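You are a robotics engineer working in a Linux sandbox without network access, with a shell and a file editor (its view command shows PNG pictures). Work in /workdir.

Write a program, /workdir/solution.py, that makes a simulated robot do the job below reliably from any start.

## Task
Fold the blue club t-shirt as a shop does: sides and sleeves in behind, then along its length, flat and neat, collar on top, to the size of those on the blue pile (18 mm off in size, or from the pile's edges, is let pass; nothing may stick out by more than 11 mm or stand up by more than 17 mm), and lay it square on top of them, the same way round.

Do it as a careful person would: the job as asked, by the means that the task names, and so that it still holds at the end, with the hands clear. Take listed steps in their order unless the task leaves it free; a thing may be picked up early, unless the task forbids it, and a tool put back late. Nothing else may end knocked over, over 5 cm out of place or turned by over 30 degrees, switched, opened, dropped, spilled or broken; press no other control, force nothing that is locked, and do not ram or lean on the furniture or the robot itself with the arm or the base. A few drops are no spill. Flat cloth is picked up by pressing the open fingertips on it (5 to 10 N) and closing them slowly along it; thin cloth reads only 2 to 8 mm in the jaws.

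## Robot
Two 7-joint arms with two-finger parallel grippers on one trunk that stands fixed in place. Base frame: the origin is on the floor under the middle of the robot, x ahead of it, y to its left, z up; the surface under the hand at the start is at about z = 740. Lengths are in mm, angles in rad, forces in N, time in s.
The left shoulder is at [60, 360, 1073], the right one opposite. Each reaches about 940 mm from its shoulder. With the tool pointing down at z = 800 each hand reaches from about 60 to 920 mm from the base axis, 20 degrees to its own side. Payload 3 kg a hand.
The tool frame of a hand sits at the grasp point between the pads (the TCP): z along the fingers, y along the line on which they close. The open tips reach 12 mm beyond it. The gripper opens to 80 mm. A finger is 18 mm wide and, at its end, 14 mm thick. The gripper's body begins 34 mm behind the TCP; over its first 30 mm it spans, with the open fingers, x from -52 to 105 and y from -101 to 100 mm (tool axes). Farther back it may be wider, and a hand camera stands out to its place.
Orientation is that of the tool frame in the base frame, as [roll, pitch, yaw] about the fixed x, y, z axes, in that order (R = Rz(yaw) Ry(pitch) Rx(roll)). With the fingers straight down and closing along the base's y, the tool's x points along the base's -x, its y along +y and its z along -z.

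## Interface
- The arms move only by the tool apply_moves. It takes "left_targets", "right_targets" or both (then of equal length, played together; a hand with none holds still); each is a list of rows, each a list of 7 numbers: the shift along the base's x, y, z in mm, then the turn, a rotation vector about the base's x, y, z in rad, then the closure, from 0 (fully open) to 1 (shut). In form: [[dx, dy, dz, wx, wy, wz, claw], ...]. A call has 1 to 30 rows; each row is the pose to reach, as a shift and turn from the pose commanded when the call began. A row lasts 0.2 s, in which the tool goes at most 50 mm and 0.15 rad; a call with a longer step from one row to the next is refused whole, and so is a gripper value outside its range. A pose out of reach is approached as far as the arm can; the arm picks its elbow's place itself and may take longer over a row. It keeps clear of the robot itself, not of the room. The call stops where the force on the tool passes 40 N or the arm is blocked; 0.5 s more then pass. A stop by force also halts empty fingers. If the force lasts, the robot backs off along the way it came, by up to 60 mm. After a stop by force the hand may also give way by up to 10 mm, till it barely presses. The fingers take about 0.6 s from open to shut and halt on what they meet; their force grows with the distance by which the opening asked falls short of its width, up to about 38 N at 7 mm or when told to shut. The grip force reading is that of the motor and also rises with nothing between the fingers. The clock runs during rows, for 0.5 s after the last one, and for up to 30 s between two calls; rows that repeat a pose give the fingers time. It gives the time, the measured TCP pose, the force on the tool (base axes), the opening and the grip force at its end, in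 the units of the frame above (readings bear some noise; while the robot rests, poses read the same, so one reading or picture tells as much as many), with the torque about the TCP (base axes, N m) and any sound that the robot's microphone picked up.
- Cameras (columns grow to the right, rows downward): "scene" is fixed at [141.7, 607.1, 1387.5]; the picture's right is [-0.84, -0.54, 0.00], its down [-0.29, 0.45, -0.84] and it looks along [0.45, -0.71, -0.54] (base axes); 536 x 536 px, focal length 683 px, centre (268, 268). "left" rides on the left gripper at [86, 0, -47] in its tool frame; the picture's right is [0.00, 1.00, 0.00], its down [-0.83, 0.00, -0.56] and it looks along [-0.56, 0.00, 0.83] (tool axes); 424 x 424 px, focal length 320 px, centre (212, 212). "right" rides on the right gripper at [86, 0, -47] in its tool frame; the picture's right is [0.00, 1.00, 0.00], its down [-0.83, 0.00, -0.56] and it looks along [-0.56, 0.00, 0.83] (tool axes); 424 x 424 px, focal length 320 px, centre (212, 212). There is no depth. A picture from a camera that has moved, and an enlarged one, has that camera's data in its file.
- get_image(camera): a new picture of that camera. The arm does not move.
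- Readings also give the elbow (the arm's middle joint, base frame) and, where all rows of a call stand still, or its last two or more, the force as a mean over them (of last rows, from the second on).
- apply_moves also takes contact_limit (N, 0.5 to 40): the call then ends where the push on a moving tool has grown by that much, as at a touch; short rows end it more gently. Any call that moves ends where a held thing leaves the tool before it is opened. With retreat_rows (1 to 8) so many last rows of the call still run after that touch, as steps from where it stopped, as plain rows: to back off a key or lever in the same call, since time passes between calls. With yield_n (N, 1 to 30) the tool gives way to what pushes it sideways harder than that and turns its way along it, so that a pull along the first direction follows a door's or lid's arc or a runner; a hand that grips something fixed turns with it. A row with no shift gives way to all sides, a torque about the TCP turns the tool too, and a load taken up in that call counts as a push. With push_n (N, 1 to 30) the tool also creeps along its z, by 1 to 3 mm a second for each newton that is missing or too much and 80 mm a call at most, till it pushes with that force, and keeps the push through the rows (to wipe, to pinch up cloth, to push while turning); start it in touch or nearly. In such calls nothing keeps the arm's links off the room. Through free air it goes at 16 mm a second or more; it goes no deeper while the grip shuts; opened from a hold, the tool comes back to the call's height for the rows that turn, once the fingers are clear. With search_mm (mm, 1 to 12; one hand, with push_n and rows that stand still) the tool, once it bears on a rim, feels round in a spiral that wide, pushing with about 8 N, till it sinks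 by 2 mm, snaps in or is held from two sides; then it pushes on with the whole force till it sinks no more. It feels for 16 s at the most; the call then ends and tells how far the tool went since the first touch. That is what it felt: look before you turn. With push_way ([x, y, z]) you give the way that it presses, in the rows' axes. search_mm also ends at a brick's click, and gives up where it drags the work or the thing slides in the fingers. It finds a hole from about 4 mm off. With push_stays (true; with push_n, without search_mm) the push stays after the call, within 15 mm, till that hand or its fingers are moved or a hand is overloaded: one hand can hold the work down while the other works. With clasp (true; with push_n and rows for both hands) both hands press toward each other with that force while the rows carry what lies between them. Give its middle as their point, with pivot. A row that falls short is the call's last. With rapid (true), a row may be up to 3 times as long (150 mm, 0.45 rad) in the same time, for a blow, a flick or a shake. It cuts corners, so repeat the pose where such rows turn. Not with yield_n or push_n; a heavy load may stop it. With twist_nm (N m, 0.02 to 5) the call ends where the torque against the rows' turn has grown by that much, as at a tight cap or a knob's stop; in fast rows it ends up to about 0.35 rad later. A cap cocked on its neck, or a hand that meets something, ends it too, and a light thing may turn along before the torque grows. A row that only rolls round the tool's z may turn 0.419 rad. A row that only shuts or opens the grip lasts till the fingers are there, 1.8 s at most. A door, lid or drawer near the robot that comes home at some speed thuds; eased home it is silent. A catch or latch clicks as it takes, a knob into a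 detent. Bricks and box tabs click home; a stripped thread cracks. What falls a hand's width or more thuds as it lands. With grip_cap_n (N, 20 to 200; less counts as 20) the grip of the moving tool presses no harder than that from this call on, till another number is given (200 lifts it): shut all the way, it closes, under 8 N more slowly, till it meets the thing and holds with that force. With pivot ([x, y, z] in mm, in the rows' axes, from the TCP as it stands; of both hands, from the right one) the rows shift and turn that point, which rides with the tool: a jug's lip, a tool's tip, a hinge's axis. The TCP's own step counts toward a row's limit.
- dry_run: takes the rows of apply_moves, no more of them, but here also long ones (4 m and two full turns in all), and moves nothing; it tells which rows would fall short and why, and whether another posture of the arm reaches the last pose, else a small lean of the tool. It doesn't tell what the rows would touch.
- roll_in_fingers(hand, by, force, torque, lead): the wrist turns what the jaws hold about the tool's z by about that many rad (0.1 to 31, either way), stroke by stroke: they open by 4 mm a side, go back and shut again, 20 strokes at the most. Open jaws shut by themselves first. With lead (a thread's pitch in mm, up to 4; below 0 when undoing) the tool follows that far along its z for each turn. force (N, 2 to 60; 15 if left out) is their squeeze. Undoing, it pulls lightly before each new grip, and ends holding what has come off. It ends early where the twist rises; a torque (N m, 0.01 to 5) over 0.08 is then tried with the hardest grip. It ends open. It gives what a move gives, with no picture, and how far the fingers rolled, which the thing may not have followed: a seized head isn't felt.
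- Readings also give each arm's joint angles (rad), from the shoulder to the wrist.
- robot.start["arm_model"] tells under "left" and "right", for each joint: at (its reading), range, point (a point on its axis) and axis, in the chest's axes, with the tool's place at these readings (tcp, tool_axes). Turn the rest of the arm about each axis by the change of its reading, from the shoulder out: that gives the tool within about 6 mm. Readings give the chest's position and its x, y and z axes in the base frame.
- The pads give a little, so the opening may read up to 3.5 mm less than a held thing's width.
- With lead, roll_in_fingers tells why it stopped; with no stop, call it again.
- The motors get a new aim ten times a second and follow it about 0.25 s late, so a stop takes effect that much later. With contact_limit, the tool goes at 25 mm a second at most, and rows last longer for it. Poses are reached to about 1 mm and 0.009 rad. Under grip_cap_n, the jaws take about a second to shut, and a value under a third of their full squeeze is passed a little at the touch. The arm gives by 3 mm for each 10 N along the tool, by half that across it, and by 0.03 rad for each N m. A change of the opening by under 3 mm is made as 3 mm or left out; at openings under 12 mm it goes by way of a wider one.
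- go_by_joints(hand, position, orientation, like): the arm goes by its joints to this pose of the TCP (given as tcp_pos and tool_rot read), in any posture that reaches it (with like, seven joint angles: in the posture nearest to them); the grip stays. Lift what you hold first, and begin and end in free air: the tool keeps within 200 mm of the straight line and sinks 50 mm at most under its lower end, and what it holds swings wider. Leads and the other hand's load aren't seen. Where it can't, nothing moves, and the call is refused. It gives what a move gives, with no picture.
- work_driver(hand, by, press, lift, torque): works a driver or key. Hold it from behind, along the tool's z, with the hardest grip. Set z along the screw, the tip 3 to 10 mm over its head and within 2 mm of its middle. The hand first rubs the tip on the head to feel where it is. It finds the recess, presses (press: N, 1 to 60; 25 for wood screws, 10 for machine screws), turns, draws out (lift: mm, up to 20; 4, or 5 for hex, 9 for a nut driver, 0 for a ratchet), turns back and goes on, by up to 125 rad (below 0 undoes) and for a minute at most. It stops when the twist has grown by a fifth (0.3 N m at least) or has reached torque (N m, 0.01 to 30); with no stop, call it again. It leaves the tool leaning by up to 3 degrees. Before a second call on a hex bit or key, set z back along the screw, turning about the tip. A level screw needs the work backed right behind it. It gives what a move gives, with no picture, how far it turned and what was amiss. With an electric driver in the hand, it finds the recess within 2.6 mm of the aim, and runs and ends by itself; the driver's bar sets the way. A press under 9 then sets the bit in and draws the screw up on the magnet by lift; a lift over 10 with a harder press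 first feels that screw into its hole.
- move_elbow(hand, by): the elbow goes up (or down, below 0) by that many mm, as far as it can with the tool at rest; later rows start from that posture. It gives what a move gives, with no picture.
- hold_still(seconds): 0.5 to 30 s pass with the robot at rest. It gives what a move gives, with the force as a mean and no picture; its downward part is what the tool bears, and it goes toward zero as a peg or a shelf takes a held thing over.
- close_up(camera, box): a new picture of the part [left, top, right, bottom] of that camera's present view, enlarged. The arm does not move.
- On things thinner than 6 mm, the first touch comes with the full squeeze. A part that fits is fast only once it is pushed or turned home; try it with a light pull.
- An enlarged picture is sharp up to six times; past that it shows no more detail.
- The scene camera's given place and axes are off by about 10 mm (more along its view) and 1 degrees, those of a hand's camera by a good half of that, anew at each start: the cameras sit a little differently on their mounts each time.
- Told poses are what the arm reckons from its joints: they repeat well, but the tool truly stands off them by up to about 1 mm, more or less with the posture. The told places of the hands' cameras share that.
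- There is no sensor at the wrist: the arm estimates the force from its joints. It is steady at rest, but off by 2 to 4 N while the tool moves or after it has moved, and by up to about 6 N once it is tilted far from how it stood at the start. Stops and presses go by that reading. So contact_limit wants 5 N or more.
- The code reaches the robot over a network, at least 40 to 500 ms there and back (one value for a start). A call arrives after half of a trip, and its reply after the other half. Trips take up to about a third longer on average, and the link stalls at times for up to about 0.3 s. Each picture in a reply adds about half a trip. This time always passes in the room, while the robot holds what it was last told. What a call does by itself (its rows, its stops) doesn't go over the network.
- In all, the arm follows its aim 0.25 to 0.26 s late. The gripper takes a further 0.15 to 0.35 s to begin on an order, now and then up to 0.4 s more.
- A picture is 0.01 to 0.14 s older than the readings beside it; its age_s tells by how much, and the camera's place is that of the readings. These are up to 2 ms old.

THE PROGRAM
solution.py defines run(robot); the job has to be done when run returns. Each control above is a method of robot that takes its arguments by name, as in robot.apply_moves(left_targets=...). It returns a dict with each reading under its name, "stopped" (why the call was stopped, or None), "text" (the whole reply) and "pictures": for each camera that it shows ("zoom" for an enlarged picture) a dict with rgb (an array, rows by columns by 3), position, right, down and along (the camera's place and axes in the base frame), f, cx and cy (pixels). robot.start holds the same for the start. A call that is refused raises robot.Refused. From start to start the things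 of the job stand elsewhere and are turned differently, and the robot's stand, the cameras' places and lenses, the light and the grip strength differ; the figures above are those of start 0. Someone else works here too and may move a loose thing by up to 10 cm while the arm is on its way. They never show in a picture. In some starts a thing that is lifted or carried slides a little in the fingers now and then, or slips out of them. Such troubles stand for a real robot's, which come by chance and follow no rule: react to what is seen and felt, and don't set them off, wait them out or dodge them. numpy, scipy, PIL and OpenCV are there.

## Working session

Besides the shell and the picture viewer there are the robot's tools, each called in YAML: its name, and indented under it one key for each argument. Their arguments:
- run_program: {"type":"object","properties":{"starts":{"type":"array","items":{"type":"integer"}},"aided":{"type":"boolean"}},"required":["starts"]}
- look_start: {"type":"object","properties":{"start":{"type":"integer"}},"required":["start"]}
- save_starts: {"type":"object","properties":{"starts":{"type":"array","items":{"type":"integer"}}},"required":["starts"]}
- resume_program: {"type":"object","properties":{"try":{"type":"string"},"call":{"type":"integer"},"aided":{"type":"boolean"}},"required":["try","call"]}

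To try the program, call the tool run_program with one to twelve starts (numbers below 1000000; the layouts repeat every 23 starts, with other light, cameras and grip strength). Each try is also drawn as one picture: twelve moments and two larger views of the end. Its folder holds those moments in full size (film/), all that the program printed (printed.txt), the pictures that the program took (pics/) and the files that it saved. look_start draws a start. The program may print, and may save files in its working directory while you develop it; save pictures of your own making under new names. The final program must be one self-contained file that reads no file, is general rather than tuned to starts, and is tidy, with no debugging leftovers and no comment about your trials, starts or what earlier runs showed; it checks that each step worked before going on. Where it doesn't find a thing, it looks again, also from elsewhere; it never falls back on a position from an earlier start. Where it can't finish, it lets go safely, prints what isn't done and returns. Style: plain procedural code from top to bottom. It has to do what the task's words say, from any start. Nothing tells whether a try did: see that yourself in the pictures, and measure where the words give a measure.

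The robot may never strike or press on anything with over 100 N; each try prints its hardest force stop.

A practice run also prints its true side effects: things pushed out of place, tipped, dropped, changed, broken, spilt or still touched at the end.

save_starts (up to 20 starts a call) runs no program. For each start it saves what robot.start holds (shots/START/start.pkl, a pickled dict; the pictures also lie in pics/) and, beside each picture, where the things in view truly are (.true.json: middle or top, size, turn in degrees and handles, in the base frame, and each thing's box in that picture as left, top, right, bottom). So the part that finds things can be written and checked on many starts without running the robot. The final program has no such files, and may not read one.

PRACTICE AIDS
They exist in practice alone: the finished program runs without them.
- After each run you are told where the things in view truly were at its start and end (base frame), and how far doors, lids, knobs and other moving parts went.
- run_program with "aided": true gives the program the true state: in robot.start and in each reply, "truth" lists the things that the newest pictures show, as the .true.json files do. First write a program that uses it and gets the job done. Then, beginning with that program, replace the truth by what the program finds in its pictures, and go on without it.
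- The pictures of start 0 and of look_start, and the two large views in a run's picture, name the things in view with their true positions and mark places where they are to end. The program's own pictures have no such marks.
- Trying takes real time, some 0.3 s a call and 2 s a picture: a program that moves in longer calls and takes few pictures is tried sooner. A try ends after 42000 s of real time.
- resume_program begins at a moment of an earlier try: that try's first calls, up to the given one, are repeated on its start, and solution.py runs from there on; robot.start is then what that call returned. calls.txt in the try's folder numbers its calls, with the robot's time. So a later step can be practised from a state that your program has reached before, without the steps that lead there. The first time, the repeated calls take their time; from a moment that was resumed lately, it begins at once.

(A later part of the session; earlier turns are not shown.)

run_program:
  starts: [524,525,526,527,528,529,530,531,532,533,534,535]

```text
start 524: the program ran to its end; ended at 257 s after 128 calls; force stops 0; side effects: none; picture: runs/029_start524/film.png
truly, at the start (base frame, mm): blue club t-shirt middle [539.0, -72.0, 742.0], its own corners (two of the hem, then the upper outer ends) [[253.0, 65.0, 742.0], [313.0, -295.0, 743.0], [709.0, -322.0, 743.0], [619.0, 219.0, 743.0]], the middle of its top edge [760.0, -35.0, 742.0], 100% lying open; folded blue t-shirt middle [564.0, -547.0, 771.0], turned -102.0 degrees; folded blue t-shirt middle [573.0, -550.0, 750.0], turned -104.0 degrees
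truly, at the end (base frame, mm): blue club t-shirt middle [559.0, -551.0, 794.0], its own corners (two of the hem, then the upper outer ends) [[679.0, -558.0, 790.0], [671.0, -595.0, 795.0], [603.0, -488.0, 794.0], [608.0, -540.0, 790.0]], the middle of its top edge [675.0, -582.0, 793.0], 26% lying open; address label middle [530.0, -800.0, 815.0], turned -90.0 degrees; folded blue t-shirt middle [567.0, -553.0, 771.0], turned -102.0 degrees; label feeder middle [556.0, -800.0, 777.0], turned -90.0 degrees; folded blue t-shirt middle [573.0, -566.0, 750.0], turned -102.0 degrees; green wheel box middle [408.0, -805.0, 760.0], turned -90.0 degrees; red motor box middle [308.0, -762.0, 764.0], turned -90.0 degrees
truly, parts that move: brown carton left top flap turns from 90 (shut) to 0 (open) degrees: 0 at the start, 0 to 0 on the way, 0 at the end; brown carton left wall turns from 90 (shut) to 0 (open) degrees: 2 at the start, 2 to 2 on the way, 2 at the end; brown carton front top flap turns from 90 (shut) to 0 (open) degrees: 0 at the start, 0 to 0 on the way, 0 at the end; brown carton left bottom flap turns from 90 (shut) to 0 (open) degrees: 0 at the start, 0 to 0 on the way, 0 at the end; brown carton front bottom flap turns from 90 (shut) to 0 (open) degrees: 0 at the start, 0 to 0 on the way, 0 at the end

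start 525: the program ran to its end; ended at 247 s after 125 calls; force stops 0; side effects: none; picture: runs/029_start525/film.png
truly, at the start (base frame, mm): blue club t-shirt middle [532.0, 142.0, 742.0], its own corners (two of the hem, then the upper outer ends) [[273.0, 326.0, 742.0], [271.0, -39.0, 743.0], [657.0, -133.0, 743.0], [661.0, 416.0, 743.0]], the middle of its top edge [756.0, 141.0, 742.0], 100% lying open; folded blue t-shirt middle [593.0, -384.0, 771.0], turned -86.0 degrees; folded blue t-shirt middle [604.0, -377.0, 750.0], turned -89.0 degrees
truly, at the end (base frame, mm): blue club t-shirt middle [589.0, -387.0, 794.0], its own corners (two of the hem, then the upper outer ends) [[701.0, -354.0, 794.0], [719.0, -432.0, 791.0], [642.0, -341.0, 796.0], [639.0, -375.0, 788.0]], the middle of its top edge [706.0, -370.0, 795.0], 28% lying open; address label middle [530.0, -600.0, 815.0], turned -90.0 degrees; folded blue t-shirt middle [595.0, -388.0, 771.0], turned -86.0 degrees; label feeder middle [556.0, -600.0, 777.0], turned -90.0 degrees; folded blue t-shirt middle [607.0, -387.0, 750.0], turned -86.0 degrees; green wheel box middle [408.0, -605.0, 760.0], turned -90.0 degrees
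truly, parts that move: brown carton left top flap turns from 90 (shut) to 0 (open) degrees: 0 at the start, 0 to 0 on the way, 0 at the end; brown carton left wall turns from 90 (shut) to 0 (open) degrees: 2 at the start, 2 to 2 on the way, 2 at the end; brown carton left bottom flap turns from 90 (shut) to 0 (open) degrees: 0 at the start, 0 to 0 on the way, 0 at the end; brown carton front top flap turns from 90 (shut) to 0 (open) degrees: 0 at the start, 0 to 0 on the way, 0 at the end; brown carton front bottom flap turns from 90 (shut) to 0 (open) degrees: 0 at the start, 0 to 0 on the way, 0 at the end

start 526: the program ran to its end; ended at 240 s after 122 calls; force stops 0; side effects: none; picture: runs/029_start526/film.png
truly, at the start (base frame, mm): blue club t-shirt middle [538.0, 30.0, 742.0], its own corners (two of the hem, then the upper outer ends) [[313.0, 254.0, 742.0], [251.0, -106.0, 743.0], [616.0, -262.0, 743.0], [709.0, 279.0, 743.0]], the middle of its top edge [759.0, -8.0, 742.0], 100% lying open; folded blue t-shirt middle [655.0, -451.0, 771.0], turned -80.0 degrees; folded blue t-shirt middle [666.0, -438.0, 750.0], turned -83.0 degrees
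truly, at the end (base frame, mm): blue club t-shirt middle [652.0, -454.0, 795.0], its own corners (two of the hem, then the upper outer ends) [[769.0, -352.0, 799.0], [774.0, -448.0, 798.0], [684.0, -397.0, 808.0], [701.0, -436.0, 791.0]], the middle of its top edge [771.0, -450.0, 802.0], 27% lying open; folded blue t-shirt middle [659.0, -455.0, 771.0], turned -80.0 degrees; address label middle [530.0, -700.0, 815.0], turned -90.0 degrees; folded blue t-shirt middle [671.0, -452.0, 750.0], turned -80.0 degrees; label feeder middle [556.0, -700.0, 777.0], turned -90.0 degrees
truly, parts that move: brown carton left wall turns from 90 (shut) to 0 (open) degrees: 2 at the start, 2 to 2 on the way, 2 at the end; brown carton front top flap turns from 90 (shut) to 0 (open) degrees: 0 at the start, 0 to 0 on the way, 0 at the end

start 527: the program ran to its end; ended at 278 s after 128 calls; force stops 0; side effects: none; picture: runs/029_start527/film.png
truly, at the start (base frame, mm): blue club t-shirt middle [572.0, -89.0, 742.0], its own corners (two of the hem, then the upper outer ends) [[313.0, 94.0, 742.0], [312.0, -271.0, 743.0], [698.0, -364.0, 743.0], [699.0, 185.0, 743.0]], the middle of its top edge [796.0, -89.0, 742.0], 100% lying open; folded blue t-shirt middle [703.0, -525.0, 771.0], turned -85.0 degrees; folded blue t-shirt middle [715.0, -517.0, 750.0], turned -88.0 degrees
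truly, at the end (base frame, mm): blue club t-shirt middle [700.0, -533.0, 794.0], its own corners (two of the hem, then the upper outer ends) [[828.0, -443.0, 793.0], [812.0, -554.0, 791.0], [755.0, -487.0, 799.0], [739.0, -540.0, 786.0]], the middle of its top edge [819.0, -524.0, 792.0], 28% lying open; address label middle [580.0, -750.0, 815.0], turned -90.0 degrees; folded blue t-shirt middle [707.0, -530.0, 771.0], turned -85.0 degrees; folded blue t-shirt middle [719.0, -529.0, 750.0], turned -85.0 degrees; label feeder middle [606.0, -750.0, 777.0], turned -90.0 degrees; green wheel box middle [458.0, -755.0, 760.0], turned -90.0 degrees
truly, parts that move: brown carton left top flap turns from 90 (shut) to 0 (open) degrees: 0 at the start, 0 to 0 on the way, 0 at the end; brown carton front top flap turns from 90 (shut) to 0 (open) degrees: 0 at the start, 0 to 0 on the way, 0 at the end; brown carton left wall turns from 90 (shut) to 0 (open) degrees: 2 at the start, 2 to 2 on the way, 2 at the end

start 528: the program ran to its end; ended at 265 s after 129 calls; force stops 0; side effects: none; picture: runs/029_start528/film.png
truly, at the start (base frame, mm): blue club t-shirt middle [579.0, -81.0, 742.0], its own corners (two of the hem, then the upper outer ends) [[336.0, 124.0, 742.0], [304.0, -239.0, 743.0], [681.0, -365.0, 743.0], [730.0, 182.0, 743.0]], the middle of its top edge [802.0, -100.0, 742.0], 100% lying open; folded blue t-shirt middle [617.0, -561.0, 771.0], turned -83.0 degrees; folded blue t-shirt middle [629.0, -551.0, 750.0], turned -86.0 degrees
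truly, at the end (base frame, mm): blue club t-shirt middle [610.0, -565.0, 793.0], its own corners (two of the hem, then the upper outer ends) [[731.0, -513.0, 792.0], [742.0, -579.0, 792.0], [655.0, -517.0, 801.0], [646.0, -521.0, 793.0]], the middle of its top edge [722.0, -550.0, 800.0], 28% lying open; address label middle [580.0, -800.0, 815.0], turned -90.0 degrees; folded blue t-shirt middle [619.0, -565.0, 771.0], turned -83.0 degrees; label feeder middle [606.0, -800.0, 777.0], turned -90.0 degrees; folded blue t-shirt middle [630.0, -562.0, 750.0], turned -83.0 degrees; green wheel box middle [458.0, -805.0, 760.0], turned -90.0 degrees; red motor box middle [358.0, -762.0, 764.0], turned -90.0 degrees
truly, parts that move: brown carton left top flap turns from 90 (shut) to 0 (open) degrees: 0 at the start, 0 to 0 on the way, 0 at the end; brown carton left wall turns from 90 (shut) to 0 (open) degrees: 2 at the start, 2 to 2 on the way, 2 at the end; brown carton front top flap turns from 90 (shut) to 0 (open) degrees: 0 at the start, 0 to 0 on the way, 0 at the end; brown carton left bottom flap turns from 90 (shut) to 0 (open) degrees: 0 at the start, 0 to 0 on the way, 0 at the end

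start 529: the program ran to its end; ended at 236 s after 121 calls; force stops 0; side effects: none; picture: runs/029_start529/film.png
truly, at the start (base frame, mm): blue club t-shirt middle [577.0, 89.0, 742.0], its own corners (two of the hem, then the upper outer ends) [[311.0, 263.0, 742.0], [324.0, -102.0, 743.0], [713.0, -181.0, 743.0], [694.0, 368.0, 743.0]], the middle of its top edge [801.0, 97.0, 742.0], 100% lying open; folded blue t-shirt middle [579.0, -407.0, 771.0], turned -84.0 degrees; folded blue t-shirt middle [592.0, -398.0, 750.0], turned -87.0 degrees
truly, at the end (base frame, mm): blue club t-shirt middle [569.0, -414.0, 793.0], its own corners (two of the hem, then the upper outer ends) [[692.0, -358.0, 790.0], [694.0, -447.0, 793.0], [596.0, -347.0, 795.0], [615.0, -389.0, 786.0]], the middle of its top edge [689.0, -408.0, 793.0], 27% lying open; address label middle [530.0, -650.0, 815.0], turned -90.0 degrees; folded blue t-shirt middle [584.0, -411.0, 771.0], turned -84.0 degrees; label feeder middle [556.0, -650.0, 777.0], turned -90.0 degrees; folded blue t-shirt middle [595.0, -408.0, 750.0], turned -84.0 degrees; green wheel box middle [408.0, -655.0, 760.0], turned -90.0 degrees
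truly, parts that move: brown carton left wall turns from 90 (shut) to 0 (open) degrees: 2 at the start, 2 to 2 on the way, 2 at the end; brown carton left top flap turns from 90 (shut) to 0 (open) degrees: 0 at the start, 0 to 0 on the way, 0 at the end; brown carton left bottom flap turns from 90 (shut) to 0 (open) degrees: 0 at the start, 0 to 0 on the way, 0 at the end; brown carton front top flap turns from 90 (shut) to 0 (open) degrees: 0 at the start, 0 to 0 on the way, 0 at the end

start 530: the program ran to its end; ended at 306 s after 126 calls; force stops 0; side effects: none; picture: runs/029_start530/film.png
truly, at the start (base frame, mm): blue club t-shirt middle [507.0, -2.0, 742.0], its own corners (two of the hem, then the upper outer ends) [[257.0, 192.0, 742.0], [239.0, -172.0, 743.0], [620.0, -283.0, 743.0], [647.0, 265.0, 743.0]], the middle of its top edge [731.0, -13.0, 742.0], 100% lying open; folded blue t-shirt middle [717.0, -397.0, 771.0], turned -65.0 degrees; folded blue t-shirt middle [725.0, -388.0, 750.0], turned -68.0 degrees
truly, at the end (base frame, mm): blue club t-shirt middle [720.0, -400.0, 794.0], its own corners (two of the hem, then the upper outer ends) [[806.0, -270.0, 791.0], [851.0, -386.0, 787.0], [759.0, -357.0, 787.0], [763.0, -382.0, 787.0]], the middle of its top edge [824.0, -354.0, 788.0], 28% lying open; folded blue t-shirt middle [720.0, -400.0, 771.0], turned -65.0 degrees; folded blue t-shirt middle [730.0, -400.0, 750.0], turned -66.0 degrees; address label middle [530.0, -650.0, 815.0], turned -90.0 degrees; label feeder middle [556.0, -650.0, 777.0], turned -90.0 degrees
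truly, parts that move: brown carton left wall turns from 90 (shut) to 0 (open) degrees: 2 at the start, 2 to 2 on the way, 2 at the end; brown carton left top flap turns from 90 (shut) to 0 (open) degrees: 0 at the start, 0 to 0 on the way, 0 at the end; brown carton left bottom flap turns from 90 (shut) to 0 (open) degrees: 0 at the start, 0 to 0 on the way, 0 at the end; brown carton front bottom flap turns from 90 (shut) to 0 (open) degrees: 0 at the start, 0 to 0 on the way, 0 at the end

start 531: the program ran to its end; ended at 246 s after 124 calls; force stops 0; side effects: none; picture: runs/029_start531/film.png
truly, at the start (base frame, mm): blue club t-shirt middle [510.0, 38.0, 742.0], its own corners (two of the hem, then the upper outer ends) [[241.0, 207.0, 742.0], [260.0, -157.0, 743.0], [651.0, -229.0, 743.0], [623.0, 319.0, 743.0]], the middle of its top edge [734.0, 50.0, 742.0], 100% lying open; folded blue t-shirt middle [714.0, -428.0, 771.0], turned -90.0 degrees; folded blue t-shirt middle [723.0, -425.0, 750.0], turned -93.0 degrees
truly, at the end (base frame, mm): blue club t-shirt middle [715.0, -433.0, 793.0], its own corners (two of the hem, then the upper outer ends) [[843.0, -390.0, 790.0], [835.0, -486.0, 788.0], [764.0, -392.0, 796.0], [758.0, -414.0, 789.0]], the middle of its top edge [835.0, -429.0, 790.0], 28% lying open; folded blue t-shirt middle [719.0, -432.0, 771.0], turned -88.0 degrees; folded blue t-shirt middle [729.0, -438.0, 750.0], turned -90.0 degrees; address label middle [530.0, -700.0, 815.0], turned -90.0 degrees; label feeder middle [556.0, -700.0, 777.0], turned -90.0 degrees
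truly, parts that move: brown carton left wall turns from 90 (shut) to 0 (open) degrees: 2 at the start, 2 to 2 on the way, 2 at the end; brown carton left top flap turns from 90 (shut) to 0 (open) degrees: 0 at the start, 0 to 0 on the way, 0 at the end; brown carton front top flap turns from 90 (shut) to 0 (open) degrees: 0 at the start, 0 to 0 on the way, 0 at the end

start 532: the program ran to its end; ended at 306 s after 130 calls; force stops 0; side effects: none; picture: runs/029_start532/film.png
truly, at the start (base frame, mm): blue club t-shirt middle [531.0, -52.0, 742.0], its own corners (two of the hem, then the upper outer ends) [[247.0, 91.0, 742.0], [301.0, -270.0, 743.0], [697.0, -305.0, 743.0], [616.0, 238.0, 743.0]], the middle of its top edge [753.0, -19.0, 742.0], 100% lying open; folded blue t-shirt middle [555.0, -565.0, 771.0], turned -75.0 degrees; folded blue t-shirt middle [565.0, -552.0, 750.0], turned -78.0 degrees
truly, at the end (base frame, mm): blue club t-shirt middle [554.0, -569.0, 793.0], its own corners (two of the hem, then the upper outer ends) [[657.0, -484.0, 792.0], [686.0, -568.0, 790.0], [589.0, -506.0, 795.0], [586.0, -569.0, 785.0]], the middle of its top edge [668.0, -544.0, 789.0], 27% lying open; address label middle [530.0, -800.0, 815.0], turned -90.0 degrees; folded blue t-shirt middle [559.0, -569.0, 771.0], turned -75.0 degrees; label feeder middle [556.0, -800.0, 777.0], turned -90.0 degrees; folded blue t-shirt middle [569.0, -565.0, 750.0], turned -76.0 degrees; green wheel box middle [408.0, -805.0, 760.0], turned -90.0 degrees; red motor box middle [308.0, -762.0, 764.0], turned -90.0 degrees
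truly, parts that move: brown carton left top flap turns from 90 (shut) to 0 (open) degrees: 0 at the start, 0 to 0 on the way, 0 at the end; brown carton left wall turns from 90 (shut) to 0 (open) degrees: 2 at the start, 2 to 2 on the way, 2 at the end; brown carton front top flap turns from 90 (shut) to 0 (open) degrees: 0 at the start, 0 to 0 on the way, 0 at the end; brown carton left bottom flap turns from 90 (shut) to 0 (open) degrees: 0 at the start, 0 to 0 on the way, 0 at the end; brown carton front bottom flap turns from 90 (shut) to 0 (open) degrees: 0 at the start, 0 to 0 on the way, 0 at the end

start 533: the program ran to its end; ended at 318 s after 141 calls; force stops 0; side effects: none; picture: runs/029_start533/film.png
truly, at the start (base frame, mm): blue club t-shirt middle [557.0, 49.0, 742.0], its own corners (two of the hem, then the upper outer ends) [[329.0, 269.0, 742.0], [272.0, -91.0, 743.0], [639.0, -242.0, 743.0], [725.0, 300.0, 743.0]], the middle of its top edge [778.0, 14.0, 742.0], 100% lying open; folded blue t-shirt middle [525.0, -415.0, 771.0], turned -85.0 degrees; folded blue t-shirt middle [537.0, -408.0, 750.0], turned -88.0 degrees
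truly, at the end (base frame, mm): blue club t-shirt middle [518.0, -422.0, 794.0], its own corners (two of the hem, then the upper outer ends) [[640.0, -350.0, 794.0], [644.0, -451.0, 792.0], [571.0, -374.0, 800.0], [558.0, -390.0, 787.0]], the middle of its top edge [631.0, -395.0, 789.0], 27% lying open; address label middle [530.0, -650.0, 815.0], turned -90.0 degrees; folded blue t-shirt middle [526.0, -422.0, 771.0], turned -85.0 degrees; label feeder middle [556.0, -650.0, 777.0], turned -90.0 degrees; folded blue t-shirt middle [538.0, -422.0, 750.0], turned -86.0 degrees; green wheel box middle [408.0, -655.0, 760.0], turned -90.0 degrees; red motor box middle [308.0, -612.0, 764.0], turned -90.0 degrees
truly, parts that move: brown carton left wall turns from 90 (shut) to 0 (open) degrees: 2 at the start, 2 to 2 on the way, 2 at the end; brown carton front top flap turns from 90 (shut) to 0 (open) degrees: 0 at the start, 0 to 0 on the way, 0 at the end; brown carton front bottom flap turns from 90 (shut) to 0 (open) degrees: 0 at the start, 0 to 0 on the way, 0 at the end; brown carton left top flap turns from 90 (shut) to 0 (open) degrees: 0 at the start, 0 to 0 on the way, 0 at the end; brown carton left bottom flap turns from 90 (shut) to 0 (open) degrees: 0 at the start, 0 to 0 on the way, 0 at the end

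start 534: the program ran to its end; ended at 270 s after 123 calls; force stops 0; side effects: none; picture: runs/029_start534/film.png
truly, at the start (base frame, mm): blue club t-shirt middle [584.0, 133.0, 742.0], its own corners (two of the hem, then the upper outer ends) [[277.0, 211.0, 742.0], [407.0, -130.0, 743.0], [801.0, -78.0, 743.0], [605.0, 435.0, 743.0]], the middle of its top edge [794.0, 213.0, 742.0], 100% lying open; folded blue t-shirt middle [655.0, -333.0, 771.0], turned -93.0 degrees; folded blue t-shirt middle [664.0, -333.0, 750.0], turned -96.0 degrees
truly, at the end (base frame, mm): blue club t-shirt middle [653.0, -342.0, 793.0], its own corners (two of the hem, then the upper outer ends) [[781.0, -320.0, 793.0], [771.0, -377.0, 791.0], [709.0, -303.0, 798.0], [694.0, -331.0, 786.0]], the middle of its top edge [772.0, -338.0, 801.0], 27% lying open; folded blue t-shirt middle [658.0, -338.0, 771.0], turned -91.0 degrees; folded blue t-shirt middle [666.0, -346.0, 750.0], turned -92.0 degrees; address label middle [530.0, -600.0, 815.0], turned -90.0 degrees; label feeder middle [556.0, -600.0, 777.0], turned -90.0 degrees
truly, parts that move: brown carton left top flap turns from 90 (shut) to 0 (open) degrees: 0 at the start, 0 to 0 on the way, 0 at the end; brown carton front top flap turns from 90 (shut) to 0 (open) degrees: 0 at the start, 0 to 0 on the way, 0 at the end; brown carton left wall turns from 90 (shut) to 0 (open) degrees: 2 at the start, 2 to 2 on the way, 2 at the end

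start 535: the program ran to its end; ended at 290 s after 128 calls; force stops 0; side effects: none; picture: runs/029_start535/film.png
truly, at the start (base frame, mm): blue club t-shirt middle [513.0, -98.0, 742.0], its own corners (two of the hem, then the upper outer ends) [[258.0, 91.0, 742.0], [249.0, -274.0, 743.0], [633.0, -376.0, 743.0], [647.0, 173.0, 743.0]], the middle of its top edge [737.0, -104.0, 742.0], 100% lying open; folded blue t-shirt middle [545.0, -524.0, 771.0], turned -82.0 degrees; folded blue t-shirt middle [557.0, -513.0, 750.0], turned -85.0 degrees
truly, at the end (base frame, mm): blue club t-shirt middle [540.0, -525.0, 795.0], its own corners (two of the hem, then the upper outer ends) [[661.0, -475.0, 792.0], [659.0, -521.0, 794.0], [579.0, -473.0, 810.0], [583.0, -519.0, 789.0]], the middle of its top edge [653.0, -513.0, 799.0], 26% lying open; address label middle [530.0, -750.0, 815.0], turned -90.0 degrees; folded blue t-shirt middle [552.0, -527.0, 771.0], turned -81.0 degrees; label feeder middle [556.0, -750.0, 777.0], turned -90.0 degrees; folded blue t-shirt middle [564.0, -523.0, 750.0], turned -82.0 degrees; green wheel box middle [408.0, -755.0, 760.0], turned -90.0 degrees; red motor box middle [308.0, -712.0, 764.0], turned -90.0 degrees
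truly, parts that move: brown carton left top flap turns from 90 (shut) to 0 (open) degrees: 0 at the start, 0 to 0 on the way, 0 at the end; brown carton left wall turns from 90 (shut) to 0 (open) degrees: 2 at the start, 2 to 2 on the way, 2 at the end; brown carton front top flap turns from 90 (shut) to 0 (open) degrees: 0 at the start, 0 to 0 on the way, 0 at the end; brown carton left bottom flap turns from 90 (shut) to 0 (open) degrees: 0 at the start, 0 to 0 on the way, 0 at the end; brown carton front bottom flap turns from 90 (shut) to 0 (open) degrees: 0 at the start, 0 to 0 on the way, 0 at the end
```

```bash
cd /workdir/dev; python judge.py 29 | cut -c1-160
```

```text
524 size 202x253 (pile 215x244) edges: crease +2 collar +7 left -7 right -6 turn -0.4 hover looks 5 
525 size 218x252 (pile 215x244) edges: crease +3 collar +5 left +1 right +2 turn -1.1 hover looks 5 
526 size 213x251 (pile 215x244) edges: crease +3 collar +4 left -6 right +4 turn -1.5 hover looks 5 
527 size 216x248 (pile 215x244) edges: crease +1 collar +3 left -5 right +6 turn -2.5 hover looks 5 
528 size 216x249 (pile 215x244) edges: crease +7 collar -2 left -3 right +3 turn -1.9 hover looks 5 
529 size 209x250 (pile 215x244) edges: crease +8 collar -3 left -7 right +1 turn +0.0 hover looks 5 
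530 size 221x248 (pile 215x244) edges: crease -4 collar +7 left -0 right +6 turn -2.6 hover looks 5 
531 size 222x252 (pile 215x244) edges: crease +2 collar +6 left -1 right +8 turn -2.7 hover looks 5 
532 size 214x245 (pile 215x244) edges: crease -2 collar +3 left -2 right +1 turn -1.9 hover looks 5 
533 size 212x248 (pile 215x244) edges: crease +4 collar +0 left +1 right -4 turn +1.5 hover looks 6 
534 size 210x250 (pile 215x244) edges: crease +3 collar +3 left -9 right +4 turn -2.1 hover looks 5 
535 size 207x253 (pile 215x244) edges: crease +6 collar +3 left -3 right -5 turn -0.0 hover looks 5 
```

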